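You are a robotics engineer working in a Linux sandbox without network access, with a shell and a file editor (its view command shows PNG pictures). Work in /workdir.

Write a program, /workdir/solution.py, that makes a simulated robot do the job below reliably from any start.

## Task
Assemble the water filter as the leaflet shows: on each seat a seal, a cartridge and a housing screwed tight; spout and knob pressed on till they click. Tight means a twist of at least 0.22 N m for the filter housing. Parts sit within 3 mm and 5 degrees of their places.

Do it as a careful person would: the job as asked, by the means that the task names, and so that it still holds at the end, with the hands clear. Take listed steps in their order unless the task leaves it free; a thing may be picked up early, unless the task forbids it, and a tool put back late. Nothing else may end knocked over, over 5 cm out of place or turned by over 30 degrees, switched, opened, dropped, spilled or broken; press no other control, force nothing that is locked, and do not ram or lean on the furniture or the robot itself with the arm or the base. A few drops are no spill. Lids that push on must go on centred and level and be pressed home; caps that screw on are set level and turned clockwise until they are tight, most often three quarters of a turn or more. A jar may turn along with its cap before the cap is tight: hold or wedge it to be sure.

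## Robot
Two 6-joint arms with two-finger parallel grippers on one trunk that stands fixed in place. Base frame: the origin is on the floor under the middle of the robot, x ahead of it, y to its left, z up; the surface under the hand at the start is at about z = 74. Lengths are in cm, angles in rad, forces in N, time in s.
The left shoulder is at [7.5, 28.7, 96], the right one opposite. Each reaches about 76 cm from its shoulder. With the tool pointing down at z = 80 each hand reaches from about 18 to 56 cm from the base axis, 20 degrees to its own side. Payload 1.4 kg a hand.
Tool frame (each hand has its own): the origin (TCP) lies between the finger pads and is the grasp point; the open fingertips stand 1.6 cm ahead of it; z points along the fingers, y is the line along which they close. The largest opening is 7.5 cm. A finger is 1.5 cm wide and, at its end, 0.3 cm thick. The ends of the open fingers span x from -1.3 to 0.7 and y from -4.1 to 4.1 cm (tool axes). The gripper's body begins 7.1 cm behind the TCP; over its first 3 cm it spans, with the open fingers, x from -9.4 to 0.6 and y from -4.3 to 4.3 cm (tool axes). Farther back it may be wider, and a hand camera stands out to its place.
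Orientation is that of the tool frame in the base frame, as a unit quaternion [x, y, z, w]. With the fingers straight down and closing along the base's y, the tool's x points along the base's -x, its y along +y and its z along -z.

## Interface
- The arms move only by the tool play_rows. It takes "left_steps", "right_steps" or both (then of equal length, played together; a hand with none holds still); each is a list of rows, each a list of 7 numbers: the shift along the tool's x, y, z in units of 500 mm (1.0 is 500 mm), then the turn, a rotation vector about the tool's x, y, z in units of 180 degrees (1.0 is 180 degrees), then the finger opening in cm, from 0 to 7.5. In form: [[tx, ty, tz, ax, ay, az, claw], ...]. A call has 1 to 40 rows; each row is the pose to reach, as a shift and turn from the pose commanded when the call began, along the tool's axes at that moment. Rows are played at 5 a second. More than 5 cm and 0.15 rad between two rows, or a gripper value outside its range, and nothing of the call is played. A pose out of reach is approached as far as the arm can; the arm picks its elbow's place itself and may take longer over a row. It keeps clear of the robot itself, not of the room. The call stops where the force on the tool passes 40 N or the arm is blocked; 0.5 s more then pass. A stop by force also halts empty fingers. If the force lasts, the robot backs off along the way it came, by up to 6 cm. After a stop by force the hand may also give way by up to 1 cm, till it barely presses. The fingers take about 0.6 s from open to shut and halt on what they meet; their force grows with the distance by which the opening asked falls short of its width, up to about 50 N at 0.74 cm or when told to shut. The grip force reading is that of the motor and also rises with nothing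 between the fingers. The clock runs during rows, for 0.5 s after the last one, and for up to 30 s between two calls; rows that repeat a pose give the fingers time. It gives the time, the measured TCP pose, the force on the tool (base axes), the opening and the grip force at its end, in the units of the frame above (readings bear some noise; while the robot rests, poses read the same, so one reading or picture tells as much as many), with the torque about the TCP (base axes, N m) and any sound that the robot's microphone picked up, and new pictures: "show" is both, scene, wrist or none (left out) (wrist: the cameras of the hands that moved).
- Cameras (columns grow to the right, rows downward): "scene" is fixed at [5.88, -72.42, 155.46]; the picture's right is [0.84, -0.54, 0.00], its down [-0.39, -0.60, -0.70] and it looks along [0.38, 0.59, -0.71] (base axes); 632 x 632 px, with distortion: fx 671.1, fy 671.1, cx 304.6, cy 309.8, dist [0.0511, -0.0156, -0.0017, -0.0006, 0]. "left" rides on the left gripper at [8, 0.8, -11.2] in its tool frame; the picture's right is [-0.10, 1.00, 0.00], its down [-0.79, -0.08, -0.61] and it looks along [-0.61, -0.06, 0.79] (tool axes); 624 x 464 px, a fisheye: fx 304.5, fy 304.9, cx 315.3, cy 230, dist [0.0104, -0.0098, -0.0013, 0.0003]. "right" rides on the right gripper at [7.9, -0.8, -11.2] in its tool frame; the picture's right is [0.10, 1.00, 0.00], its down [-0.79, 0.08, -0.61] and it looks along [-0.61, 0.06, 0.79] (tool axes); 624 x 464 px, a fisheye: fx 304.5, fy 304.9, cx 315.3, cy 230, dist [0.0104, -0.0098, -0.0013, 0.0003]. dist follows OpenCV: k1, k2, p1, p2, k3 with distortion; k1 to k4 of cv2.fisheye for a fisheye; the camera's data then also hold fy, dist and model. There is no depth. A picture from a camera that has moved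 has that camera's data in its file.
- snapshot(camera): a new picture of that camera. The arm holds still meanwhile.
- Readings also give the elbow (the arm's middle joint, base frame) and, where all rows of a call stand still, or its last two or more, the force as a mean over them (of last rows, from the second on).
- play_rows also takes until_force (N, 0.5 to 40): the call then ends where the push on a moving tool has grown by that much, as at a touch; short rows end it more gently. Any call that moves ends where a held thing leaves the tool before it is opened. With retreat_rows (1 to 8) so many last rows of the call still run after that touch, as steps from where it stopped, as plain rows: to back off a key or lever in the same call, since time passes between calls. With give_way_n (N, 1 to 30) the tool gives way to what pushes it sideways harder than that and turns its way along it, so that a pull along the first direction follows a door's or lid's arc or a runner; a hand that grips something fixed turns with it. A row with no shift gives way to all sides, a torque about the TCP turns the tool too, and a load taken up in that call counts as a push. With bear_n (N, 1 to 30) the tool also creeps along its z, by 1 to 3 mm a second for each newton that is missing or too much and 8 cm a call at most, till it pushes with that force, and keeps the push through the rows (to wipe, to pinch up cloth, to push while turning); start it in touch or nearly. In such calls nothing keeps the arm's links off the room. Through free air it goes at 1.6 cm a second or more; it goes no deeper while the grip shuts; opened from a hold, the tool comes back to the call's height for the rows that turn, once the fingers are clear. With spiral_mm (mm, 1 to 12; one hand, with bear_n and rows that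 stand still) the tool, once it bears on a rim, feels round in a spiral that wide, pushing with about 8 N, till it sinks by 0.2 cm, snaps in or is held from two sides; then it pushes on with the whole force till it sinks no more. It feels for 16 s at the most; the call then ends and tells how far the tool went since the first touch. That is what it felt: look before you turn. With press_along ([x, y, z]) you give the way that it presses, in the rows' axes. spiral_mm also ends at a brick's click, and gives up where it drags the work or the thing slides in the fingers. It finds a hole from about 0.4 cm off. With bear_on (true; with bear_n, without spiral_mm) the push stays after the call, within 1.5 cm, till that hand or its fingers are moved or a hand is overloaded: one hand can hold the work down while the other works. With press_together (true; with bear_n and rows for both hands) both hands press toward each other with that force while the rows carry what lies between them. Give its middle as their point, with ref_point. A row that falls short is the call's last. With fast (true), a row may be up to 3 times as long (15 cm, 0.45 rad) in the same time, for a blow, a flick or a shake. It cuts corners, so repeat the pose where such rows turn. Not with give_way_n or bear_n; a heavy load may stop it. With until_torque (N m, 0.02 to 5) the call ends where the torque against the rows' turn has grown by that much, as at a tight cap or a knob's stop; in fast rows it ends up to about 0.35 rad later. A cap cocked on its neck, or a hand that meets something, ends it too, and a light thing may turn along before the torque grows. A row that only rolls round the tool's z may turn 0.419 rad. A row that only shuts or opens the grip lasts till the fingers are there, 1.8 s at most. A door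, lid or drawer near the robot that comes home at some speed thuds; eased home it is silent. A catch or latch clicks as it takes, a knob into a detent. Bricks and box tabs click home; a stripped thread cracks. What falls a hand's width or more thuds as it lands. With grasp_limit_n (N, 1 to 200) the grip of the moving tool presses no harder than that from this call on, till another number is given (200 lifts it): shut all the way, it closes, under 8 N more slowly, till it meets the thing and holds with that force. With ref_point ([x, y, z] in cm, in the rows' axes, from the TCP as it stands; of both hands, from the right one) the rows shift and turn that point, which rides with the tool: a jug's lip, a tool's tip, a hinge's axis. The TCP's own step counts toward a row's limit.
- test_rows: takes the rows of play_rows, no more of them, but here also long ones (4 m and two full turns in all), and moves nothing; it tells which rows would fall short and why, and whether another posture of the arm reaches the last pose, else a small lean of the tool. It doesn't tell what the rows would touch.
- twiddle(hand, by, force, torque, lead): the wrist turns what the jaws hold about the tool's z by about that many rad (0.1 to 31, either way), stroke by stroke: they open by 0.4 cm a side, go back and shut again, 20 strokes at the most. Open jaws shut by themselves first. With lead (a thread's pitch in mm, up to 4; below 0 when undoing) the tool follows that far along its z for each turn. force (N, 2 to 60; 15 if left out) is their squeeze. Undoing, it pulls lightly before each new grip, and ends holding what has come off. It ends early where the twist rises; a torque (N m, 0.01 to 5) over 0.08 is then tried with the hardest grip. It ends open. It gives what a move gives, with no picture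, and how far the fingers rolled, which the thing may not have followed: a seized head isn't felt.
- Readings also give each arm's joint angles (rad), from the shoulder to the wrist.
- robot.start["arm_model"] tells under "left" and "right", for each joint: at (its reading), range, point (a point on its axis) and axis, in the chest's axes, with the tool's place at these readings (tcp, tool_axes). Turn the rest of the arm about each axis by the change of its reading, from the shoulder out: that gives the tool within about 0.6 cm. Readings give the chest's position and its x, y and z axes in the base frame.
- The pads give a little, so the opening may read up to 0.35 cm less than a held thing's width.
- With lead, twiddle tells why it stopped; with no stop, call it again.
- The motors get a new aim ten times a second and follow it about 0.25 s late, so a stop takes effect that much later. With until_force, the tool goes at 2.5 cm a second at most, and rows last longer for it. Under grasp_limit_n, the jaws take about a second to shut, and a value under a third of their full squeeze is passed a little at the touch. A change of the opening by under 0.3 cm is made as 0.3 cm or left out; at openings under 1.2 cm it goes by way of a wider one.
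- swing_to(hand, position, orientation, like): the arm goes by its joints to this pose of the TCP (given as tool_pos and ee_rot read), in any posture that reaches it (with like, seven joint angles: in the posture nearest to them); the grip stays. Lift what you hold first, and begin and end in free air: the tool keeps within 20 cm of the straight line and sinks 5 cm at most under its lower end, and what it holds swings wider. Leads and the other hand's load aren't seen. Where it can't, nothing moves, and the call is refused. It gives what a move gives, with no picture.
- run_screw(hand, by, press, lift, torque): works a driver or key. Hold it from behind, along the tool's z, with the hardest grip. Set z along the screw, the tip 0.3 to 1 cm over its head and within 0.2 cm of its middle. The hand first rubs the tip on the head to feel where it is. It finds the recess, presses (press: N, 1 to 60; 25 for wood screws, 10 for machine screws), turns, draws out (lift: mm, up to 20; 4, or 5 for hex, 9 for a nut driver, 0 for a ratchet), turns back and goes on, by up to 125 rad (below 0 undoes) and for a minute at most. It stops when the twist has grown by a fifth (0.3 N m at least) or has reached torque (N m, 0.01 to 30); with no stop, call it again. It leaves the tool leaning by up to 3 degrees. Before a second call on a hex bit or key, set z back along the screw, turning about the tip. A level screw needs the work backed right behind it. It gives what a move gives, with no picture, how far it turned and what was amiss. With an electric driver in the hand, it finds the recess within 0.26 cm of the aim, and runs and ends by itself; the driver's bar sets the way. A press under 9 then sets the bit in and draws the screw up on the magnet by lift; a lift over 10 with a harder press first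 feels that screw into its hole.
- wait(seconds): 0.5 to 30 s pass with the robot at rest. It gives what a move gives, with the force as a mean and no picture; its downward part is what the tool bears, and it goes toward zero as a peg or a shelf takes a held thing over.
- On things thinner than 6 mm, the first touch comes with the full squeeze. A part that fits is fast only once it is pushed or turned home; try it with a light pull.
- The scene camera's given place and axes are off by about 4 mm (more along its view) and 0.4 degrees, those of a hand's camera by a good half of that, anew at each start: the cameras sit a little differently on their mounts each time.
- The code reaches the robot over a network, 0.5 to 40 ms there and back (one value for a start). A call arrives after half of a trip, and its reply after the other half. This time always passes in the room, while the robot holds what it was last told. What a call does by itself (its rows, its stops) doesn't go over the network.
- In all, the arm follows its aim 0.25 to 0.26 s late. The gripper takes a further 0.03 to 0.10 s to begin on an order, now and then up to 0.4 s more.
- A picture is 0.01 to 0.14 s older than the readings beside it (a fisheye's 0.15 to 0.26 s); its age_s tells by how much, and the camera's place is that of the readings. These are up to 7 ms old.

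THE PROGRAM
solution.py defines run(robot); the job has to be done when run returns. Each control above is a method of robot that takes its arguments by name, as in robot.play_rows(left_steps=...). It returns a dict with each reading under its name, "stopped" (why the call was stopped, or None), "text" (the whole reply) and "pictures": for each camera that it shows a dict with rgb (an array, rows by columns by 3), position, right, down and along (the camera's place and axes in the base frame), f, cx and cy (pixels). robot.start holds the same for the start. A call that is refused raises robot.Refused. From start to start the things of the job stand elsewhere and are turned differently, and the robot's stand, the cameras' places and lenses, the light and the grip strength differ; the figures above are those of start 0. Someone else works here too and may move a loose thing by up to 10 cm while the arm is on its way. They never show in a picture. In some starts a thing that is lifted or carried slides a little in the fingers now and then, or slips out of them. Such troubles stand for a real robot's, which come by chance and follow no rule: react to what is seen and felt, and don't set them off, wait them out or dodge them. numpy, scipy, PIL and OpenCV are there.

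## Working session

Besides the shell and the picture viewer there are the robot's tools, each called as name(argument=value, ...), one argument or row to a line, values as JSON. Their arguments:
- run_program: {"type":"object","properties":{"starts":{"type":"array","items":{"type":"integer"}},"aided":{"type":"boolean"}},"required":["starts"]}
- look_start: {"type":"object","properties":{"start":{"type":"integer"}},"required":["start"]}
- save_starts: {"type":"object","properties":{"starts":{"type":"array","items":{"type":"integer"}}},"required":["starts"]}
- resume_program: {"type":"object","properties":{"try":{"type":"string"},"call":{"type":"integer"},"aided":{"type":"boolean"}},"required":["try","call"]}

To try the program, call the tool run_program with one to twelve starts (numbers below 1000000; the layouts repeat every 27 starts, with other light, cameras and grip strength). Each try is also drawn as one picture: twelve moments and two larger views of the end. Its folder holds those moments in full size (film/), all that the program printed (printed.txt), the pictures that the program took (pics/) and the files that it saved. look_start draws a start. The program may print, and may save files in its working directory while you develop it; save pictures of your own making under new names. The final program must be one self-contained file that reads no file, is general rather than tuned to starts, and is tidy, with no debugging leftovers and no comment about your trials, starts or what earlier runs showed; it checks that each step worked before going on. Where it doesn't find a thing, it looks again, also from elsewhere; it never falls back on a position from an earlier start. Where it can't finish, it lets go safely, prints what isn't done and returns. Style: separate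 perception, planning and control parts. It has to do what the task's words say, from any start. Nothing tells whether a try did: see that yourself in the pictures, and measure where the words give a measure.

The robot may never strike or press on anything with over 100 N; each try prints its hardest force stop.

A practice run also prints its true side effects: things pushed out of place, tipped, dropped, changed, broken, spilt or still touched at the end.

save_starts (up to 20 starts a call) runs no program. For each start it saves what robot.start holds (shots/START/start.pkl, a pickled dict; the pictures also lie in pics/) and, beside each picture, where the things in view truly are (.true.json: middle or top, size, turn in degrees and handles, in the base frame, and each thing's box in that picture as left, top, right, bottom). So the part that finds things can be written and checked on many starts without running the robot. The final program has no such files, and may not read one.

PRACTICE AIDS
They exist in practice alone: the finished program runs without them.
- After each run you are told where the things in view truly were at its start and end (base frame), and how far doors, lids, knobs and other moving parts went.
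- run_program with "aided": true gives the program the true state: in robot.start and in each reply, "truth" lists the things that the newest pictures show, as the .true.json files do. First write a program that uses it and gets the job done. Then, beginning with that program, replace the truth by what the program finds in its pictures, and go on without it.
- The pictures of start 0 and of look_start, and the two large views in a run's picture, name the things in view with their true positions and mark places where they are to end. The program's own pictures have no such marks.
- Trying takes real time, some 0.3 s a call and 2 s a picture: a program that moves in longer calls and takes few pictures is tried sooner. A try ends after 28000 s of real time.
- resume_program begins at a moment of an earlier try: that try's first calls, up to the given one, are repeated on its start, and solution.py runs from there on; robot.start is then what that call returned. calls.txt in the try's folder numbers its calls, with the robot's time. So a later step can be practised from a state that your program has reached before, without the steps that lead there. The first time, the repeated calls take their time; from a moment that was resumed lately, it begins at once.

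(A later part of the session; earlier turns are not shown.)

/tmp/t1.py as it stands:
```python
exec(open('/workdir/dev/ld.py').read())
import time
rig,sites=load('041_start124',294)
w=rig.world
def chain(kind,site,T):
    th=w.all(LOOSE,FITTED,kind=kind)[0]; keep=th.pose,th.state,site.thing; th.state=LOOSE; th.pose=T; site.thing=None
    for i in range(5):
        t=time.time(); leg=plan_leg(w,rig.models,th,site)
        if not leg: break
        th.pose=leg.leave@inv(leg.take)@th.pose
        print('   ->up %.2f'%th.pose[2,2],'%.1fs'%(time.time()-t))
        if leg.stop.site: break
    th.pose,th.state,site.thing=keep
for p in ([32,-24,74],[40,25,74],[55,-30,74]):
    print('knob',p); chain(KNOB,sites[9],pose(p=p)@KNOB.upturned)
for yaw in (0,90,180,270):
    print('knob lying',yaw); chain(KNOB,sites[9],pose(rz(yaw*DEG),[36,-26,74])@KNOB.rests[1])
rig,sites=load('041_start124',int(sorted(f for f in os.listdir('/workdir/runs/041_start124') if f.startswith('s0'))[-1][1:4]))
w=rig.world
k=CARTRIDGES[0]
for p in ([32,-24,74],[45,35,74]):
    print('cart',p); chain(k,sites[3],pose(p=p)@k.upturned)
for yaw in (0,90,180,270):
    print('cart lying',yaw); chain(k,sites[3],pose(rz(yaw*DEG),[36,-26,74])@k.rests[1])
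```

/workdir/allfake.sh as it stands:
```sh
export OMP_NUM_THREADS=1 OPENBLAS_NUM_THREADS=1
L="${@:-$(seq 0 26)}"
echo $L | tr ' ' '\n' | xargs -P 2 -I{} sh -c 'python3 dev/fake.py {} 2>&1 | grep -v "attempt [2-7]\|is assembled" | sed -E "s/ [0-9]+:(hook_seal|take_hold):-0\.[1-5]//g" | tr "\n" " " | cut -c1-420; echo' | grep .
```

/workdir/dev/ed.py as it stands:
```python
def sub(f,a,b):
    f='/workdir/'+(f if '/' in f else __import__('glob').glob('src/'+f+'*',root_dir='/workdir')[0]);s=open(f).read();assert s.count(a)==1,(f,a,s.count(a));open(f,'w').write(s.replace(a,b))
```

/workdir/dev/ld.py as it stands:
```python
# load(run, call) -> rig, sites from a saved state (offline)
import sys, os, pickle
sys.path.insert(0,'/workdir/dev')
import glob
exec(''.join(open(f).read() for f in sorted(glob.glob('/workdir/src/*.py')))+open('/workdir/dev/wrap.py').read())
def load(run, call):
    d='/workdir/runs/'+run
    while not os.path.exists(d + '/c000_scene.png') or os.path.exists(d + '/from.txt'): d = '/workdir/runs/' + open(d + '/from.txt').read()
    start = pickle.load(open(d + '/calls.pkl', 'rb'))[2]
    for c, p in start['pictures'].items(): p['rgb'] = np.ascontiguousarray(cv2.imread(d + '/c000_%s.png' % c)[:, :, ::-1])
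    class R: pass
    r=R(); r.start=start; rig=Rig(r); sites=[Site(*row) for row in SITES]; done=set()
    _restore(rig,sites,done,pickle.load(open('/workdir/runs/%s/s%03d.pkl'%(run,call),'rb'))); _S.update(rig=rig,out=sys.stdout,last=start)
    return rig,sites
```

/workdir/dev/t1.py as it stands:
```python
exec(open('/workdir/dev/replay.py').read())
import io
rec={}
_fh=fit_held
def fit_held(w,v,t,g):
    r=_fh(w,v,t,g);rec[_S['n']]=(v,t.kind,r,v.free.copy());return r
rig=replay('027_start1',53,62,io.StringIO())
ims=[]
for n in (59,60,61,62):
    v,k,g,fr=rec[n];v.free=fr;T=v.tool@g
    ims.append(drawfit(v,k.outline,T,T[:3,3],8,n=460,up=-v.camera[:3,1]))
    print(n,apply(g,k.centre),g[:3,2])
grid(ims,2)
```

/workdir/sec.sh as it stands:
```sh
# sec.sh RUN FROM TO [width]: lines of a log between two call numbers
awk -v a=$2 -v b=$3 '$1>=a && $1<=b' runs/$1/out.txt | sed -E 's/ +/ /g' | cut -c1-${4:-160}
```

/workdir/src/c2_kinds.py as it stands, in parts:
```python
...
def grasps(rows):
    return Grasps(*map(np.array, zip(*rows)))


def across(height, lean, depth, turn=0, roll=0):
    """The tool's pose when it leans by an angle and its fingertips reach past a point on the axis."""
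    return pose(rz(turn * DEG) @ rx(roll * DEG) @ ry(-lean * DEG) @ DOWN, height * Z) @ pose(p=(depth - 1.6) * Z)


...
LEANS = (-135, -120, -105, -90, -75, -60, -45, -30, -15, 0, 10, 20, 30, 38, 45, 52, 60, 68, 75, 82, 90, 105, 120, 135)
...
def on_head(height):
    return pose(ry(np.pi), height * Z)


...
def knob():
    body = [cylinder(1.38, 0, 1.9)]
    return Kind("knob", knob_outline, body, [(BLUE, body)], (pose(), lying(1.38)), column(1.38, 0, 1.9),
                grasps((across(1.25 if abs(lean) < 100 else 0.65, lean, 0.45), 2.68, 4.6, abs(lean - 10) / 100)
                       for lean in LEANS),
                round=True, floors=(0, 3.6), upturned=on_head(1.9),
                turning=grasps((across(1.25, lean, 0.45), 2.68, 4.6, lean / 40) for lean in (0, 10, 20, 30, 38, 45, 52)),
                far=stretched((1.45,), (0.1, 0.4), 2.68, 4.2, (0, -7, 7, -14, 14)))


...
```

```bash
cd /workdir; cat > /tmp/e3.py <<'E'
exec(open('/workdir/dev/ed.py').read())
sub('c2', '''                grasps((across(1.25 if abs(lean) < 100 else 0.65, lean, 0.45), 2.68, 4.6, abs(lean - 10) / 100)
                       for lean in LEANS),
                round=True, floors=(0, 3.6), upturned=on_head(1.9),
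''', '''                grasps([(across(1.25, lean, 0.45), 2.68, 4.6, abs(lean - 10) / 100) for lean in LEANS]
                       + [(on_head(1.9) @ across(1.25, lean, 0.45), 2.68, 4.6, 1) for lean in (10, 30, 48, 52)]),
                round=True, floors=(0, 3.6), upturned=on_head(1.9),
''')
E
python3 /tmp/e3.py; sed -i 's/\[36,-26,74\])@k.rests/[42,36,74])@k.rests/; s/(\[32,-24,74\],\[45,35,74\])/([36,50,74],[45,35,74],[55,30,74])/' /tmp/t1.py; python3 /tmp/t1.py 2>&1 | cut -c1-150
```

```text
knob [32, -24, 74]
294 plan_leg right 14.8 [32. -24. 74.95] lean52 o4.6 -> [44. -33.01 76.29] lean37 
   ->up -0.00 0.6s
294 plan_leg right 0.8 [44. -32. 75.38] lean37 o4.6 -> site lean52 
   ->up 1.00 0.0s
knob [40, 25, 74]
294 plan_leg right 14.8 [40. 25. 74.95] lean52 o4.6 -> [44. -33.01 76.29] lean37 
   ->up 0.00 0.7s
294 plan_leg right 0.8 [44. -32. 75.38] lean37 o4.6 -> site lean52 
   ->up 1.00 0.0s
knob [55, -30, 74]
294 plan_leg right 14.8 [55. -30. 74.95] lean52 o4.6 -> [44. -33.01 76.29] lean37 
   ->up 0.00 0.5s
294 plan_leg right 0.8 [44. -32. 75.38] lean37 o4.6 -> site lean52 
   ->up 1.00 0.0s
knob lying 0
294 plan_leg right 3.5 [36.95 -26. 75.38] lean21 o4.6 -> site lean68 
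   ->up 1.00 0.4s
knob lying 90
294 plan_leg right 0.8 [36. -25.05 75.38] lean37 o4.6 -> site lean52 
   ->up 1.00 0.0s
knob lying 180
294 plan_leg left 2.8 [35.05 -26. 75.38] lean33 o4.6 -> site lean59 
   ->up 1.00 0.3s
knob lying 270
294 plan_leg right 0.8 [36. -26.95 75.38] lean37 o4.6 -> site lean52 
   ->up 1.00 0.0s
cart [36, 50, 74]
 95 plan_leg left 15.0 [36. 50. 77.75] lean45 o5.8 -> [33.77 54.4 76.18] lean45 
   ->up 0.00 0.6s
 95 plan_leg left 0.8 [34. 54. 75.9] lean37 o5.8 -> site lean52 
   ->up 1.00 0.0s
cart [45, 35, 74]
 95 plan_leg left 15.0 [45. 35. 77.75] lean45 o5.8 -> [33.77 54.4 76.18] lean45 
   ->up -0.00 0.6s
 95 plan_leg left 0.8 [34. 54. 75.9] lean38 o5.8 -> site lean52 
   ->up 1.00 0.0s
cart [55, 30, 74]
 95 plan_leg left 15.0 [55. 30. 77.75] lean45 o5.8 -> [33.77 54.4 76.18] lean45 
   ->up -0.00 0.6s
 95 plan_leg left 0.8 [34. 54. 75.9] lean37 o5.8 -> site lean52 
   ->up 1.00 0.0s
cart lying 0
 95 plan_leg left 5.5 [45.75 36. 75.9] lean7 o5.8 -> site lean82 
   ->up 1.00 0.5s
cart lying 90
 95 plan_leg left 1.2 [42. 39.75 75.9] lean37 o5.8 -> site lean52 
   ->up 1.00 0.0s
cart lying 180
 95 plan_leg left 2.8 [38.25 36. 75.9] lean30 o5.8 -> [47.83 38.3 80.2] lean59 
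   ->up 1.00 0.4s
 95 plan_leg left 0.0 [48. 38. 77.75] lean0 o5.8 -> site lean0 
   ->up 1.00 0.0s
cart lying 270
 95 plan_leg left 2.9 [42. 32.25 75.9] lean30 o5.8 -> [47.83 38.3 80.2] lean59 
   ->up 1.00 0.4s
 95 plan_leg left 0.0 [48. 38. 77.75] lean0 o5.8 -> site lean0 
   ->up 1.00 0.0s
```

```bash
cd /workdir; cat build.sh; sh build.sh dev 041_start124 311 1; ls runs/041_start124/*.pkl | tail -5 | xargs -n1 basename | tr '\n' ' '; python3 -c "import ast;ast.parse(open('solution.py').read())"
```

```text
# sh build.sh [dev [RUN CALL [PARTS]]]: concatenates the sources; "dev" appends the recorder
cat src/*.py > solution.py
if [ "$1" = dev ]; then cat dev/wrap.py >> solution.py; fi
if [ -n "$2" ]; then echo "RESUME = ('$2', $3)" >> solution.py; fi
if [ -n "$4" ]; then echo "PARTS = $4" >> solution.py; fi
python3 -c "compile(open('solution.py').read(),'solution.py','exec')"; wc solution.py
  2884  18067 140019 solution.py
s277.pkl s294.pkl s311.pkl s556.pkl s587.pkl 
```

resume_program(
  try="041_start124",
  call=311,
)

```text
start 124: the program ran to its end; ended at 1302 s after 90 calls; force stops 0; side effects: none; picture: runs/042_start124/film.png
truly, at the start (base frame, cm): water filter base middle [46.2, 7.2, 77.3], turned -89.0 degrees; sealing ring middle [30.7, 9.7, 75.8], turned -88.0 degrees; white sediment cartridge middle [35.7, 21.1, 77.8], turned -113.0 degrees; sealing ring middle [30.9, 1.2, 75.8], turned -88.0 degrees; black carbon cartridge middle [33.8, 44.4, 77.8], turned -123.0 degrees; sealing ring middle [31.2, -7.3, 75.8], turned -88.0 degrees; orange mineral cartridge middle [61.4, 20.9, 77.8], turned -153.0 degrees; filter housing middle [40.2, -31.5, 76.8], turned 101.0 degrees; filter housing middle [29.5,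 -22.6, 76.8], turned 35.0 degrees; filter housing middle [42.9, -17.6, 76.8], turned -24.0 degrees; swivel spout middle [59.8, -24.4, 75.2], turned -132.0 degrees; tap knob middle [36.1, 28.6, 74.9], turned 87.0 degrees; seal rest middle [30.9, 1.2, 74.8], turned -88.0 degrees; spout holder middle [59.6, -17.9, 75.5], turned -105.0 degrees
truly, at the end (base frame, cm): water filter base middle [46.1, 7.2, 77.3], turned -89.0 degrees; sealing ring middle [45.9, 17.7, 77.8], turned -103.0 degrees; white sediment cartridge middle [45.9, 17.7, 82.9], turned 10.0 degrees; sealing ring middle [46.2, 0.1, 77.8], turned 164.0 degrees; black carbon cartridge middle [46.1, 9.0, 82.9], turned 142.0 degrees; sealing ring middle [46.1, 8.9, 77.8], turned -116.0 degrees; orange mineral cartridge middle [46.2, 0.1, 82.9], turned 118.0 degrees; filter housing middle [46.1, 8.9, 83.1], turned -172.0 degrees; filter housing middle [46.3, 0.1, 83.1], turned 176.0 degrees; filter housing middle [45.9, 17.7, 83.1], turned 155.0 degrees; swivel spout middle [59.8, -24.4, 75.2], turned -132.0 degrees; tap knob middle [43.4, -7.4, 79.2], turned 118.0 degrees; seal rest middle [30.9, 1.2, 74.8], turned -88.0 degrees; spout holder middle [59.6, -17.9, 75.5], turned -105.0 degrees; leaflet middle [80.4, 13.4, 87.3], turned -81.0 degrees
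knob, attempt 1: the knob has left its site
knob, attempt 2: the knob does not go on
```

```bash
cd /workdir; sh sec.sh 042_start124 311 420 130 | grep -vE "fit_held|sight_base|rub" | tail -42
```

```text
314 search knob
318 add knob [42.25 -3.48 78.47] 
318 MISHAP the knob has left its site
318 plan_leg right 0.5 [42.25 -3.48 78.47] lean30 o4.6 -> site lean29 
320 pick_up t1005
320 follow knob [0.25 0.07 -0.08] 1.00/1.00 
321 follow knob [0.02 0.14 -0.09] 0.91/0.88 
323 shut w2.70 of 2.68 
324 plan_leg right 0.0 [42.48 -3.37 82.26] lean29 o4.6 -> site lean30 
325 put_on t1019
362 MISHAP the knob does not go on
363 plan_leg right 26.9 [44.05 -7.45 80.63] lean150 o4.6 -> [31.61 -24.43 76.22] lean29 
364 set_down t1184
366 let_go lag [-0.12 0. 0.02]
368 plan_leg right 14.8 [32. -24. 74.95] lean51 o4.6 -> [44. -33.01 76.29] lean37 
369 pick_up t1199
369 follow knob [-0.5 0. -0.2] 1.00/1.00 
370 follow knob [-0.07 -0.42 0.14] 0.87/1.00 
372 shut w2.67 of 2.68 
373 plan_leg right 12.8 [31.44 -24.46 78.79] lean51 o4.6 -> [40.04 -39.11 76.34] lean38 
374 set_down t1217
376 let_go lag [0.07 -0.03 0.08]
378 plan_leg right 0.8 [40. -38. 75.38] lean37 o4.6 -> site lean52 
379 pick_up t1236
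379 follow knob [0.2 0.14 0.04] 0.94/1.00 
380 follow knob [0. 0.15 0.06] 0.83/1.00 
382 shut w2.64 of 2.68 
383 plan_leg right 0.0 [40.22 -37.88 79.32] lean38 o4.6 -> site lean52 
384 put_on t1254
391 let_go lag [0.14 -0.09 0.3]
393 -- press_home t1278
393 plan_stroke left want 0 1.4 lean38 0 deg 4.6 
393 plan_stroke right want 0 0.0 lean0 0 deg 4.6 
394 fit_seated NONE 0.44/1.00 0.46/1.00 0.46/1.00 
395 fit_seated [-0.04 -0.04 3.75] tilt [-0. -0.] yaw 0 0.63/1.00 0.63/1.00 0.63/1.00 
395 plan_stroke right want 0 0.0 lean0 0 deg 4.6 
395 begin_stroke t1288
398 shut w2.64 of 2.68 
399 !! snap 
399 press 22 N clicks 1 
399 let_go lag [-0.07 0.08 -0.11]
401 end t1302 cpu8
```

```bash
cd /workdir; timeout 570 sh allfake.sh 2>&1 | cut -c1-150 | tail -32
```

```text
layout 1 t1015 calls 340 pics 106 cpu 9 23:let_go:-0.1 38:let_go:-0.1 294:take_hold:-0.8 
layout 0 t1143 calls 383 pics 124 cpu 18 51:let_go:-0.1 242:set_on_neck:-0.6 
layout 2 t1056 calls 337 pics 118 cpu 18 23:let_go:-0.1 38:let_go:-0.1 51:let_go:-0.1 281:travel:-2.2 
layout 3 t1123 calls 410 pics 113 cpu 13 49:hook_seal:-0.6 
layout 4 t1140 calls 376 pics 128 cpu 24 23:let_go:-0.1 38:let_go:-0.1 323:set_down:-0.1 
layout 5 t1167 calls 402 pics 128 cpu 23 348:set_down:-0.1 
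layout 6 t1052 calls 340 pics 113 cpu 12 23:let_go:-0.1 36:let_go:-0.1 51:let_go:-0.1 
layout 7 t1183 calls 396 pics 133 cpu 19 31:set_down:-0.1 45:let_go:-0.1 
layout 8 t1122 calls 401 pics 117 cpu 16 
layout 10 t1043 calls 353 pics 113 cpu 14 38:let_go:-0.1 299:set_down:-0.2 
layout 9 t1059 calls 344 pics 116 cpu 22 23:let_go:-0.1 38:let_go:-0.1 51:let_go:-0.1 
layout 11 t1121 calls 384 pics 122 cpu 13 51:let_go:-0.1 319:set_down:-0.2 
layout 12 t1083 calls 341 pics 118 cpu 15 23:let_go:-0.1 36:let_go:-0.1 49:let_go:-0.1 
layout 13 t1043 calls 348 pics 113 cpu 14 23:let_go:-0.1 36:let_go:-0.1 51:let_go:-0.1 293:set_down:-0.6 294:let_go:-0.3 
layout 14 t1041 calls 327 pics 116 cpu 15 23:let_go:-0.1 36:let_go:-0.1 49:let_go:-0.1 
layout 16 t1037 calls 335 pics 118 cpu 12 23:let_go:-0.1 36:let_go:-0.1 49:let_go:-0.1 281:set_down:-0.1 
layout 15 t1089 calls 348 pics 123 cpu 20 23:let_go:-0.1 36:let_go:-0.1 49:let_go:-0.1 
layout 17 t1072 calls 357 pics 116 cpu 16 23:let_go:-0.1 36:let_go:-0.1 
layout 18 t1158 calls 413 pics 115 cpu 12 
layout 19 t1053 calls 326 pics 118 cpu 14 23:let_go:-0.1 36:let_go:-0.1 49:let_go:-0.1 
layout 20 t996 calls 327 pics 106 cpu 17 23:let_go:-0.1 38:let_go:-0.1 52:let_go:-0.1 
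layout 21 t1049 calls 346 pics 116 cpu 14 23:let_go:-0.1 38:let_go:-0.1 51:let_go:-0.1 
layout 22 t1128 calls 378 pics 123 cpu 17 320:set_down:-0.3 
layout 23 t1028 calls 361 pics 110 cpu 12 328:set_down:-0.1 
layout 24 t998 calls 333 pics 106 cpu 8 23:let_go:-0.1 38:let_go:-0.1 52:let_go:-0.1 
layout 25 t1016 calls 353 pics 105 cpu 11 23:let_go:-0.1 319:set_down:-0.4 
layout 26 t1068 calls 342 pics 121 cpu 23 23:let_go:-0.1 36:let_go:-0.1 49:let_go:-0.1 215:set_down:-0.1 
```

```bash
cd /workdir; rm -rf src_043; cp -r src src_043; sh build.sh dev
```

```text
  2882  18060 139978 solution.py
```

run_program(
  starts=[133,134,135,136,137,138,139,140,141,142,143,144],
)

```text
start 133: the program ran to its end; ended at 1181 s after 390 calls; force stops 0; side effects: none; picture: runs/043_start133/film.png
truly, at the start (base frame, cm): water filter base middle [56.1, 9.7, 77.3], turned 101.0 degrees; sealing ring middle [38.1, 11.4, 75.8], turned -79.0 degrees; white sediment cartridge middle [32.4, 21.8, 77.8], turned 74.0 degrees; sealing ring middle [39.7, 3.0, 75.8], turned -79.0 degrees; black carbon cartridge middle [54.9, 35.2, 77.8], turned -69.0 degrees; sealing ring middle [41.3, -5.4, 75.8], turned -79.0 degrees; orange mineral cartridge middle [35.5, 47.1, 77.8], turned 85.0 degrees; filter housing middle [45.8, -36.9, 76.8], turned 84.0 degrees; filter housing middle [33.0, -27.5, 76.8], turned 124.0 degrees; filter housing middle [50.5, -25.6, 79.0], turned -65.0 degrees; swivel spout middle [61.4, -28.6, 75.6], turned 133.0 degrees; tap knob middle [29.5, 27.6, 74.9], turned -34.0 degrees; seal rest middle [39.7, 3.0, 74.8], turned -79.0 degrees; spout holder middle [59.7, -20.7, 75.5], turned -65.0 degrees
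truly, at the end (base frame, cm): water filter base middle [55.9, 9.6, 77.3], turned 100.0 degrees; sealing ring middle [54.7, 16.6, 77.8], turned 20.0 degrees; white sediment cartridge middle [57.7, -0.7, 82.9], turned -25.0 degrees; sealing ring middle [57.7, -0.9, 77.8], turned -58.0 degrees; black carbon cartridge middle [56.3, 7.9, 82.9], turned -54.0 degrees; sealing ring middle [56.1, 7.9, 77.8], turned -86.0 degrees; orange mineral cartridge middle [54.8, 16.6, 82.9], turned -56.0 degrees; filter housing middle [57.7, -0.8, 83.1], turned 180.0 degrees; filter housing middle [56.2, 7.9, 83.1], turned -178.0 degrees; filter housing middle [54.7, 16.6, 83.1], turned -110.0 degrees; swivel spout middle [50.9, 26.0, 86.2], turned 100.0 degrees; tap knob middle [56.5, 24.4, 79.2], turned -31.0 degrees
The water filter is assembled.

start 134: the program ran to its end; ended at 1219 s after 359 calls; force stops 0; side effects: none; picture: runs/043_start134/film.png
truly, at the start (base frame, cm): water filter base middle [43.0, 6.0, 77.3], turned -90.0 degrees; sealing ring middle [30.0, 12.0, 75.8], turned -97.0 degrees; white sediment cartridge middle [36.2, 37.8, 77.8], turned 153.0 degrees; sealing ring middle [29.0, 3.5, 75.8], turned -97.0 degrees; black carbon cartridge middle [54.1, 6.3, 77.8], turned -126.0 degrees; sealing ring middle [28.0, -4.9, 75.8], turned -97.0 degrees; orange mineral cartridge middle [58.1, 25.1, 77.8], turned 101.0 degrees; filter housing middle [34.1, -19.1, 76.8], turned 164.0 degrees; filter housing middle [55.1, -12.3, 76.8], turned -116.0 degrees; filter housing middle [31.2, -31.0, 76.8], turned -151.0 degrees; swivel spout middle [52.3, -25.0, 75.4], turned -170.0 degrees; tap knob middle [34.6, 28.8, 74.9], turned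 -85.0 degrees; seal rest middle [29.0, 3.5, 74.8], turned -97.0 degrees; spout holder middle [48.6, -26.5, 75.5], turned -97.0 degrees
truly, at the end (base frame, cm): water filter base middle [43.0, 6.0, 77.3], turned -90.0 degrees; sealing ring middle [43.1, 16.5, 77.8], turned 69.0 degrees; white sediment cartridge middle [43.0, 16.5, 82.9], turned 65.0 degrees; sealing ring middle [43.1, -1.1, 77.8], turned -179.0 degrees; black carbon cartridge middle [43.0, 7.7, 82.9], turned -168.0 degrees; sealing ring middle [43.0, 7.6, 77.8], turned -146.0 degrees; orange mineral cartridge middle [43.0, -1.1, 82.9], turned 7.0 degrees; filter housing middle [43.0, 16.5, 83.1], turned 84.0 degrees; filter housing middle [43.0, 7.7, 83.1], turned 163.0 degrees; filter housing middle [43.0, -1.1, 83.1], turned 172.0 degrees; swivel spout middle [45.2, -11.0, 86.2], turned -91.0 degrees; tap knob middle [40.0, -8.5, 79.2], turned 179.0 degrees; spout holder middle [48.6, -26.5, 75.5], turned -97.0 degrees
The water filter is assembled.

start 135: the program ran to its end; ended at 1187 s after 386 calls; force stops 0; side effects: none; picture: runs/043_start135/film.png
truly, at the start (base frame, cm): water filter base middle [53.6, -3.9, 77.3], turned -63.0 degrees; sealing ring middle [35.1, 5.6, 75.8], turned -92.0 degrees; white sediment cartridge middle [36.3, 21.7, 77.8], turned -13.0 degrees; sealing ring middle [34.8, -2.9, 75.8], turned -92.0 degrees; black carbon cartridge middle [50.8, 36.6, 77.8], turned 81.0 degrees; sealing ring middle [34.6, -11.4, 75.8], turned -92.0 degrees; orange mineral cartridge middle [43.4, 20.6, 77.8], turned -92.0 degrees; filter housing middle [51.6, -48.8, 76.8], turned 174.0 degrees; filter housing middle [45.9, -31.9, 76.8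], turned 14.0 degrees; filter housing middle [29.7, -31.3, 76.8], turned 111.0 degrees; swivel spout middle [39.9, -38.3, 75.0], turned 71.0 degrees; tap knob middle [29.9, 12.9, 74.9], turned 84.0 degrees; seal rest middle [34.8, -2.9, 74.8], turned -92.0 degrees; spout holder middle [56.5, -34.0, 75.5], turned -90.0 degrees
truly, at the end (base frame, cm): water filter base middle [53.5, -3.9, 77.3], turned -63.0 degrees; sealing ring middle [56.7, -10.1, 77.8], turned -179.0 degrees; white sediment cartridge middle [48.8, 5.4, 82.9], turned -77.0 degrees; sealing ring middle [48.7, 5.5, 77.8], turned -111.0 degrees; black carbon cartridge middle [52.8, -2.4, 82.9], turned 9.0 degrees; sealing ring middle [52.8, -2.4, 77.8], turned -95.0 degrees; orange mineral cartridge middle [56.7, -10.2, 82.9], turned -153.0 degrees; filter housing middle [48.7, 5.5, 83.1], turned -45.0 degrees; filter housing middle [56.8, -10.2, 83.1], turned -149.0 degrees; filter housing middle [52.7, -2.3, 83.1], turned -175.0 degrees; swivel spout middle [63.2, -18.0, 86.2], turned -63.0 degrees; tap knob middle [57.5, -18.1, 79.2], turned 12.0 degrees; spout holder middle [56.5, -34.0, 75.5], turned -90.0 degrees
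The water filter is assembled.

start 136: the program ran to its end; ended at 1163 s after 373 calls; force stops 0; side effects: none; picture: runs/043_start136/film.png
truly, at the start (base frame, cm): water filter base middle [53.0, -3.1, 77.3], turned -84.0 degrees; sealing ring middle [35.7, 8.7, 75.8], turned -86.0 degrees; white sediment cartridge middle [44.7, 19.1, 77.8], turned -84.0 degrees; sealing ring middle [36.3, 0.2, 75.8], turned -86.0 degrees; black carbon cartridge middle [61.0, 34.9, 77.8], turned 63.0 degrees; sealing ring middle [36.9, -8.3, 75.8], turned -86.0 degrees; orange mineral cartridge middle [53.2, 35.5, 77.8], turned -62.0 degrees; filter housing middle [38.4, -21.2, 76.8], turned 120.0 degrees; filter housing middle [42.2, -37.0, 76.8], turned -97.0 degrees; filter housing middle [51.6, -41.1, 76.8], turned -91.0 degrees; swivel spout middle [69.2, -17.2, 75.0], turned 9.0 degrees; tap knob middle [42.2, 30.3, 74.9], turned 116.0 degrees; seal rest middle [36.3, 0.2, 74.8], turned -86.0 degrees; spout holder middle [61.5, -34.0, 75.5], turned -90.0 degrees
truly, at the end (base frame, cm): water filter base middle [52.9, -3.2, 77.3], turned -84.0 degrees; sealing ring middle [52.7, -1.5, 77.8], turned -82.0 degrees; white sediment cartridge middle [51.8, 7.2, 82.9], turned -123.0 degrees; sealing ring middle [53.6, -10.2, 77.8], turned -133.0 degrees; black carbon cartridge middle [52.7, -1.5, 82.9], turned 46.0 degrees; sealing ring middle [51.8, 7.2, 77.8], turned -22.0 degrees; orange mineral cartridge middle [53.6, -10.3, 82.9], turned -163.0 degrees; filter housing middle [51.8, 7.3, 83.1], turned -175.0 degrees; filter housing middle [52.7, -1.5, 83.1], turned 160.0 degrees; filter housing middle [53.6, -10.2, 83.1], turned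 160.0 degrees; swivel spout middle [56.9, -19.9, 86.2], turned -83.0 degrees; tap knob middle [51.4, -17.9, 79.2], turned 37.0 degrees; spout holder middle [61.5, -34.0, 75.5], turned -90.0 degrees
The water filter is assembled.

start 137: the program ran to its end; ended at 1238 s after 371 calls; force stops 0; side effects: none; picture: runs/043_start137/film.png
truly, at the start (base frame, cm): water filter base middle [43.6, -2.8, 77.3], turned -90.0 degrees; sealing ring middle [32.6, 11.0, 75.8], turned -95.0 degrees; white sediment cartridge middle [44.6, 21.3, 77.8], turned 50.0 degrees; sealing ring middle [31.9, 2.5, 75.8], turned -95.0 degrees; black carbon cartridge middle [40.2, 32.5, 77.8], turned 33.0 degrees; sealing ring middle [31.2, -6.0, 75.8], turned -95.0 degrees; orange mineral cartridge middle [45.5, 42.3, 77.8], turned -100.0 degrees; filter housing middle [35.1, -31.0, 76.8], turned -91.0 degrees; filter housing middle [25.4, -22.3, 76.8], turned 103.0 degrees; filter housing middle [61.5, -34.0, 76.8], turned 68.0 degrees; swivel spout middle [62.0, -10.0, 75.5], turned 69.0 degrees; tap knob middle [62.0, 2.2, 74.9], turned -19.0 degrees; seal rest middle [31.9, 2.5, 74.8], turned -95.0 degrees; spout holder middle [51.5, -34.0, 75.5], turned -90.0 degrees
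truly, at the end (base frame, cm): water filter base middle [43.6, -2.8, 77.3], turned -90.0 degrees; sealing ring middle [43.7, 7.7, 77.8], turned -125.0 degrees; white sediment cartridge middle [43.6, 7.7, 82.9], turned 18.0 degrees; sealing ring middle [43.7, -1.1, 77.8], turned 171.0 degrees; black carbon cartridge middle [43.6, -1.0, 82.9], turned 7.0 degrees; sealing ring middle [43.6, -9.8, 77.8], turned 128.0 degrees; orange mineral cartridge middle [43.6, -9.8, 82.9], turned 164.0 degrees; filter housing middle [43.6, -1.1, 83.1], turned 150.0 degrees; filter housing middle [43.7, 7.7, 83.1], turned 140.0 degrees; filter housing middle [43.6, -9.9, 83.1], turned -180.0 degrees; swivel spout middle [45.7, -19.8, 86.2], turned -90.0 degrees; tap knob middle [40.6, -17.3, 79.2], turned 46.0 degrees; spout holder middle [51.5, -34.0, 75.5], turned -90.0 degrees
housing on seat 1, attempt 1: the right arm stopped: out of reach
housing on seat 1, attempt 2: the right arm stopped: out of reach
The water filter is assembled.

start 138: the program ran to its end; ended at 1293 s after 437 calls; force stops 0; side effects: none; picture: runs/043_start138/film.png
truly, at the start (base frame, cm): water filter base middle [65.3, -1.1, 77.3], turned 98.0 degrees; sealing ring middle [43.8, 9.1, 75.8], turned -97.0 degrees; white sediment cartridge middle [54.1, 40.6, 77.8], turned -91.0 degrees; sealing ring middle [42.7, 0.7, 75.8], turned -97.0 degrees; black carbon cartridge middle [40.0, 29.4, 77.8], turned -156.0 degrees; sealing ring middle [41.5, -7.6, 75.8], turned -98.0 degrees; orange mineral cartridge middle [55.9, 20.9, 77.8], turned 89.0 degrees; filter housing middle [45.0, -42.9, 76.8], turned -176.0 degrees; filter housing middle [34.5, -29.7, 76.8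], turned 36.0 degrees; filter housing middle [37.8, -17.1, 76.8], turned 3.0 degrees; swivel spout middle [49.2, -17.1, 75.0], turned 2.0 degrees; tap knob middle [59.0, 27.4, 74.9], turned -7.0 degrees; seal rest middle [42.7, 0.7, 74.8], turned -97.0 degrees; spout holder middle [61.5, -29.0, 75.5], turned -90.0 degrees
truly, at the end (base frame, cm): water filter base middle [65.3, -1.1, 77.3], turned 98.0 degrees; sealing ring middle [66.7, -11.5, 77.8], turned -87.0 degrees; white sediment cartridge middle [66.8, -11.5, 82.9], turned -133.0 degrees; sealing ring middle [64.4, 5.9, 77.8], turned -5.0 degrees; black carbon cartridge middle [65.5, -2.8, 82.9], turned 144.0 degrees; sealing ring middle [65.6, -2.7, 77.8], turned -86.0 degrees; orange mineral cartridge middle [64.4, 6.0, 82.9], turned 104.0 degrees; filter housing middle [66.7, -11.5, 83.1], turned 179.0 degrees; filter housing middle [65.5, -2.8, 83.1], turned 148.0 degrees; filter housing middle [64.4, 5.9, 83.1], turned 173.0 degrees; swivel spout middle [60.9, 15.5, 86.2], turned 97.0 degrees; tap knob middle [66.3, 13.7, 79.2], turned -95.0 degrees; spout holder middle [61.5, -29.0, 75.5], turned -90.0 degrees
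The water filter is assembled.

start 139: the program ran to its end; ended at 1272 s after 392 calls; force stops 0; side effects: none; picture: runs/043_start139/film.png
truly, at the start (base frame, cm): water filter base middle [50.8, -5.2, 77.3], turned -93.0 degrees; sealing ring middle [31.5, 5.8, 75.8], turned -87.0 degrees; white sediment cartridge middle [63.1, 35.0, 77.8], turned -136.0 degrees; sealing ring middle [32.0, -2.7, 75.8], turned -87.0 degrees; black carbon cartridge middle [41.2, 19.6, 77.8], turned -34.0 degrees; sealing ring middle [32.5, -11.2, 75.8], turned -87.0 degrees; orange mineral cartridge middle [54.8, 35.0, 77.8], turned 94.0 degrees; filter housing middle [48.9, -36.5, 76.8], turned 37.0 degrees; filter housing middle [65.1, -26.6, 76.8], turned 163.0 degrees; filter housing middle [53.5, -49.5, 76.8], turned -75.0 degrees; swivel spout middle [61.7, -39.0, 75.8], turned -119.0 degrees; tap knob middle [32.8, 17.3, 74.9], turned -153.0 degrees; seal rest middle [32.0, -2.7, 74.8], turned -87.0 degrees; spout holder middle [58.7, -35.4, 75.5], turned -73.0 degrees
truly, at the end (base frame, cm): water filter base middle [50.8, -5.2, 77.3], turned -93.0 degrees; sealing ring middle [51.3, 5.4, 77.8], turned -123.0 degrees; white sediment cartridge middle [51.3, 5.3, 82.9], turned 131.0 degrees; sealing ring middle [50.9, -3.4, 77.8], turned -126.0 degrees; black carbon cartridge middle [50.9, -3.5, 82.9], turned -119.0 degrees; sealing ring middle [50.6, -12.3, 77.8], turned 161.0 degrees; orange mineral cartridge middle [50.5, -12.3, 82.9], turned 75.0 degrees; filter housing middle [51.3, 5.3, 83.1], turned 170.0 degrees; filter housing middle [50.9, -3.5, 83.1], turned -68.0 degrees; filter housing middle [50.5, -12.3, 83.1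], turned 162.0 degrees; swivel spout middle [52.2, -22.3, 86.2], turned -92.0 degrees; tap knob middle [47.2, -19.5, 79.2], turned 139.0 degrees; spout holder middle [58.7, -35.4, 75.5], turned -73.0 degrees
housing on seat 2, attempt 1: the housing is not where it was
The water filter is assembled.

start 140: the program ran to its end; ended at 1334 s after 422 calls; force stops 0; side effects: none; picture: runs/043_start140/film.png
truly, at the start (base frame, cm): water filter base middle [58.0, 1.0, 77.3], turned -90.0 degrees; sealing ring middle [47.0, 6.4, 75.8], turned -89.0 degrees; white sediment cartridge middle [69.4, 21.6, 77.8], turned 72.0 degrees; sealing ring middle [47.1, -2.1, 75.8], turned -89.0 degrees; black carbon cartridge middle [49.7, 24.4, 77.8], turned 63.0 degrees; sealing ring middle [47.3, -10.6, 75.8], turned -89.0 degrees; orange mineral cartridge middle [42.4, 24.0, 77.8], turned 6.0 degrees; filter housing middle [39.6, -28.2, 76.8], turned 153.0 degrees; filter housing middle [54.8, -26.4, 76.8], turned -50.0 degrees; filter housing middle [71.1, -9.4, 76.8], turned -14.0 degrees; swivel spout middle [50.5, -43.4, 75.0], turned -112.0 degrees; tap knob middle [48.4, 37.8, 74.9], turned 26.0 degrees; seal rest middle [47.1, -2.1, 74.8], turned -89.0 degrees; spout holder middle [66.5, -29.0, 75.5], turned -90.0 degrees
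truly, at the end (base frame, cm): water filter base middle [57.9, 0.6, 77.3], turned -91.0 degrees; sealing ring middle [57.9, 11.0, 77.8], turned -73.0 degrees; white sediment cartridge middle [58.0, 11.1, 82.9], turned -4.0 degrees; sealing ring middle [57.9, 2.2, 77.8], turned -54.0 degrees; black carbon cartridge middle [57.8, 2.2, 82.9], turned 46.0 degrees; sealing ring middle [57.7, -6.5, 77.8], turned -178.0 degrees; orange mineral cartridge middle [57.8, -6.5, 82.9], turned -9.0 degrees; filter housing middle [57.9, 2.3, 83.1], turned -179.0 degrees; filter housing middle [58.0, 11.1, 83.1], turned 152.0 degrees; filter housing middle [57.8, -6.5, 83.1], turned 160.0 degrees; swivel spout middle [59.9, -16.5, 86.2], turned -90.0 degrees; tap knob middle [54.7, -13.9, 79.2], turned -75.0 degrees
The water filter is assembled.

start 141: the program ran to its end; ended at 1176 s after 355 calls; force stops 0; side effects: none; picture: runs/043_start141/film.png
truly, at the start (base frame, cm): water filter base middle [47.4, -7.2, 77.3], turned -91.0 degrees; sealing ring middle [33.2, 8.4, 75.8], turned -98.0 degrees; white sediment cartridge middle [61.2, 2.4, 77.8], turned 66.0 degrees; sealing ring middle [32.0, 0.0, 75.8], turned -98.0 degrees; black carbon cartridge middle [32.0, 19.9, 77.8], turned 165.0 degrees; sealing ring middle [30.8, -8.4, 75.8], turned -98.0 degrees; orange mineral cartridge middle [62.6, 28.7, 77.8], turned 126.0 degrees; filter housing middle [28.8, -34.2, 76.8], turned 7.0 degrees; filter housing middle [41.8, -43.2, 76.8], turned -113.0 degrees; filter housing middle [33.6, -22.3, 76.8], turned -129.0 degrees; swivel spout middle [59.9, -24.6, 75.0], turned -52.0 degrees; tap knob middle [52.2, 18.3, 74.9], turned 122.0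 degrees; seal rest middle [32.0, 0.0, 74.8], turned -98.0 degrees; spout holder middle [55.5, -37.4, 75.5], turned -91.0 degrees
truly, at the end (base frame, cm): water filter base middle [47.4, -7.2, 77.3], turned -91.0 degrees; sealing ring middle [47.3, -14.3, 77.8], turned 141.0 degrees; white sediment cartridge middle [47.5, 3.2, 82.9], turned -29.0 degrees; sealing ring middle [47.5, -5.5, 77.8], turned -176.0 degrees; black carbon cartridge middle [47.4, -5.6, 82.9], turned 165.0 degrees; sealing ring middle [47.6, 3.2, 77.8], turned 6.0 degrees; orange mineral cartridge middle [47.3, -14.3, 82.9], turned 37.0 degrees; filter housing middle [47.6, 3.3, 83.1], turned 162.0 degrees; filter housing middle [47.4, -5.5, 83.1], turned 155.0 degrees; filter housing middle [47.3, -14.3, 83.1], turned -180.0 degrees; swivel spout middle [49.3, -24.3, 86.2], turned -91.0 degrees; tap knob middle [44.2, -21.7, 79.2], turned -162.0 degrees; spout holder middle [55.5, -37.4, 75.5], turned -91.0 degrees
The water filter is assembled.

start 142: the program ran to its end; ended at 1408 s after 459 calls; force stops 0; side effects: none; picture: runs/043_start142/film.png
truly, at the start (base frame, cm): water filter base middle [55.8, 12.8, 77.3], turned -89.0 degrees; sealing ring middle [36.7, 13.0, 75.8], turned -90.0 degrees; white sediment cartridge middle [72.8, 8.0, 77.8], turned -124.0 degrees; sealing ring middle [36.7, 4.5, 75.8], turned -90.0 degrees; black carbon cartridge middle [60.0, 36.8, 77.8], turned 25.0 degrees; sealing ring middle [36.8, -4.0, 75.8], turned -90.0 degrees; orange mineral cartridge middle [33.1, 33.8, 77.8], turned 147.0 degrees; filter housing middle [49.3, -30.9, 76.8], turned -68.0 degrees; filter housing middle [37.1, -17.3, 76.8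], turned 46.0 degrees; filter housing middle [50.0, -18.9, 76.8], turned 5.0 degrees; swivel spout middle [62.9, -17.9, 75.8], turned 152.0 degrees; tap knob middle [72.6, 18.1, 74.9], turned 51.0 degrees; seal rest middle [36.7, 4.5, 74.8], turned -90.0 degrees
truly, at the end (base frame, cm): water filter base middle [55.8, 12.8, 77.3], turned -89.0 degrees; sealing ring middle [55.6, 14.5, 77.8], turned -67.0 degrees; white sediment cartridge middle [55.6, 23.3, 82.9], turned -171.0 degrees; sealing ring middle [55.7, 5.6, 77.8], turned -160.0 degrees; black carbon cartridge middle [55.8, 14.4, 82.9], turned 2.0 degrees; sealing ring middle [55.5, 23.3, 77.8], turned -73.0 degrees; orange mineral cartridge middle [55.8, 5.7, 82.9], turned 55.0 degrees; filter housing middle [55.6, 23.3, 83.1], turned 128.0 degrees; filter housing middle [55.7, 14.5, 83.1], turned 109.0 degrees; filter housing middle [55.8, 5.7, 83.1], turned -142.0 degrees; swivel spout middle [58.2, -4.2, 86.2], turned -88.0 degrees; tap knob middle [52.9, -1.8, 79.2], turned 58.0 degrees
The water filter is assembled.

start 143: the program ran to its end; ended at 2335 s after 706 calls; force stops 0; side effects: wf housing0 on the floor; picture: runs/043_start143/film.png
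truly, at the start (base frame, cm): water filter base middle [60.9, -1.4, 77.3], turned 86.0 degrees; sealing ring middle [44.6, 5.0, 75.8], turned -98.0 degrees; white sediment cartridge middle [63.8, 32.4, 77.8], turned -100.0 degrees; sealing ring middle [43.4, -3.4, 75.8], turned -98.0 degrees; black carbon cartridge middle [68.8, 24.2, 77.8], turned 56.0 degrees; sealing ring middle [42.0, -11.5, 75.8], turned -98.0 degrees; orange mineral cartridge middle [48.5, 28.1, 77.8], turned 30.0 degrees; filter housing middle [77.2, -15.7, 76.8], turned 170.0 degrees; filter housing middle [44.2, -49.1, 76.8], turned 135.0 degrees; filter housing middle [48.0, -39.4, 76.8], turned 156.0 degrees; swivel spout middle [43.6, -21.9, 75.9], turned 167.0 degrees; tap knob middle [55.7, 25.3, 74.9], turned -71.0 degrees
truly, at the end (base frame, cm): water filter base middle [60.6, -1.3, 77.3], turned 87.0 degrees; sealing ring middle [61.0, 5.7, 78.3], turned -145.0 degrees; white sediment cartridge middle [60.0, -11.8, 82.9], turned -112.0 degrees; sealing ring middle [59.9, -11.8, 77.8], turned 167.0 degrees; black carbon cartridge middle [60.5, -3.1, 82.9], turned 1.0 degrees; sealing ring middle [61.1, 5.7, 77.8], turned -141.0 degrees; orange mineral cartridge middle [61.1, 5.7, 82.9], turned -34.0 degrees; filter housing middle [12.3, -63.9, 2.8], turned -91.0 degrees; filter housing middle [46.1, -51.1, 76.8], turned -45.0 degrees; filter housing middle [59.9, -11.8, 83.1], turned 161.0 degrees; swivel spout middle [59.4, 15.8, 86.2], turned 86.0 degrees; tap knob middle [64.4, 13.0, 79.2], turned -88.0 degrees
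seal on seat 3, attempt 1: the left arm stopped: stopped in row 6 (left hand): the held thing left the tool; the commanded pose is now the measured one
seal on seat 3, attempt 2: no seal was found within reach
seal on seat 3, attempt 3: no seal was found within reach
seal on seat 3, attempt 4: no seal was found within reach
seal on seat 3, attempt 5: no seal was found within reach
seal on seat 3, attempt 6: no seal was found within reach
seal on seat 3, attempt 7: the seal sits badly
seal on seat 2, attempt 1: no seal was found within reach
seal on seat 2, attempt 2: no seal was found within reach
seal on seat 2, attempt 3: no seal was found within reach
seal on seat 2, attempt 4: no seal was found within reach
seal on seat 2, attempt 5: no seal was found within reach
seal on seat 2, attempt 6: no seal was found within reach
seal on seat 2, attempt 7: no seal was found within reach
orange cartridge, attempt 1: the orange cartridge is not where it was
Not done: seal on seat 2, seal on seat 3, housing on seat 2, housing on seat 3

start 144: the program ran to its end; ended at 1264 s after 401 calls; force stops 0; side effects: none; picture: runs/043_start144/film.png
truly, at the start (base frame, cm): water filter base middle [48.4, -6.9, 77.3], turned -93.0 degrees; sealing ring middle [33.8, -1.1, 75.8], turned -88.0 degrees; white sediment cartridge middle [63.0, -8.1, 77.8], turned -17.0 degrees; sealing ring middle [34.1, -9.6, 75.8], turned -88.0 degrees; black carbon cartridge middle [65.4, 2.5, 77.8], turned -72.0 degrees; sealing ring middle [34.4, -18.1, 75.8], turned -88.0 degrees; orange mineral cartridge middle [33.6, 12.5, 77.8], turned 76.0 degrees; filter housing middle [36.1, -30.3, 76.8], turned -75.0 degrees; filter housing middle [63.6, -27.6, 76.8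], turned -164.0 degrees; filter housing middle [35.6, -43.9, 76.8], turned 95.0 degrees; swivel spout middle [49.2, -38.6, 75.8], turned 166.0 degrees; tap knob middle [25.3, -5.4, 74.9], turned -44.0 degrees; seal rest middle [34.1, -9.6, 74.8], turned -88.0 degrees; spout holder middle [51.0, -36.7, 75.5], turned -72.0 degrees
truly, at the end (base frame, cm): water filter base middle [48.3, -6.9, 77.3], turned -93.0 degrees; sealing ring middle [48.9, 3.6, 77.8], turned -169.0 degrees; white sediment cartridge middle [48.8, 3.6, 82.9], turned -75.0 degrees; sealing ring middle [48.3, -5.2, 77.8], turned -60.0 degrees; black carbon cartridge middle [48.4, -5.2, 82.9], turned -157.0 degrees; sealing ring middle [47.8, -13.9, 77.8], turned 18.0 degrees; orange mineral cartridge middle [47.9, -14.0, 82.9], turned -15.0 degrees; filter housing middle [48.4, -5.2, 83.1], turned -30.0 degrees; filter housing middle [47.9, -13.9, 83.1], turned 155.0 degrees; filter housing middle [48.9, 3.6, 83.1], turned 151.0 degrees; swivel spout middle [49.6, -24.0, 86.2], turned -91.0 degrees; tap knob middle [44.5, -21.2, 79.2], turned 110.0 degrees; spout holder middle [51.0, -36.9, 75.5], turned -72.0 degrees; seal rest middle [33.7, -9.6, 74.8], turned -90.0 degrees
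The water filter is assembled.
```

```bash
cd /workdir; sh sec.sh 043_start143 0 135 150 | grep -vE "fit_held|sight_base|slide" | head -90
```

```text
 11 add housing [44.37 -49.05 76.67] 
 11 add housing [48.23 -38.91 76.76] 
 11 add housing [77.56 -15.17 76.63] 
 11 add white cartridge [63.9 33.1 77.57] 
 11 add black cartridge [68.69 24.64 77.77] 
 11 add orange cartridge [48.52 28.35 77.46] 
 11 add knob [55.74 25.9 74.71] 
 11 add seal [44.7 5.61 75.74] 
 11 add seal [43.47 -3.02 75.74] 
 11 add seal [42.26 -11.11 75.82] 
 11 add spout [43.16 -21.37 75.82] 
 11 add seal rest [43.49 -2.97 74.75] 
 11 add spout holder [66.83 -33.7 75.63] 
 11 base [61.08 0.01 74.5] 86.3 [4, 4] lacks []
 11 bring_forward
 11 plan_rescue housing right 2.7 [77.56 -15.17 76.63] lean50 o6.7 
 13 pick_up t50
 13 follow housing [-0.15 -0.08 -0.18] 0.92/1.00 
 14 follow housing [-0.22 0.02 0.1] 0.75/1.00 
 16 shut w5.43 of 5.6 
 17 plan_rest right 0.0 [76.42 -15.18 79.11] o6.7 -> [33.06 -64.55 83.62] lean49 
 18 set_down t69
 20 let_go lag [0.09 -0.17 0.64]
 22 !! thud 
 22 ===== seal on seat 3 t82 cpu13
 22 plan_leg left 0.6 [44.7 5.61 75.74] lean37 o1.3 -> site lean38 
 22 plan_leg left 0.6 [43.47 -3.02 75.74] lean37 o1.3 -> site lean38 
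 22 plan_leg left 0.6 [42.26 -11.11 75.82] lean37 o1.3 -> site lean38 
 25 pick_up t94
 25 follow seal [0.1 -0.34 0.19] 0.95/1.00 
 26 follow seal [0.01 -0. -0.03] 0.90/1.00 
 28 shut w0.42 of 0.47 
 29 plan_leg left 0.0 [42.46 -11.55 80.] lean37 o1.3 -> site lean41 
 30 put_on t110
 31 !! stopped in row 6 (left hand): the held thing left the tool; the commanded pose is now the 
 31 MISHAP the left arm stopped: stopped in row 6 (left hand): the held thing left the tool; the commanded pose is now the measured one
 31 search seal
 58 add seal [61.33 6.04 78.5] 
 58 plan_leg none 
 58 plan_rescue seal none 
 58 search seal
 72 add seal [61.34 6.05 78.48] 
 72 plan_leg none 
 72 plan_rescue seal none 
 72 MISHAP no seal was found within reach
 72 plan_leg none 
 72 plan_rescue seal none 
 72 search seal
 97 add seal [61.34 6.05 78.48] 
 97 plan_leg none 
 97 plan_rescue seal none 
 97 MISHAP no seal was found within reach
 97 plan_leg none 
 97 plan_rescue seal none 
 97 search seal
122 add seal [61.34 6.05 78.48] 
122 plan_leg none 
122 plan_rescue seal none 
122 MISHAP no seal was found within reach
122 plan_leg none 
122 plan_rescue seal none 
122 search seal
```

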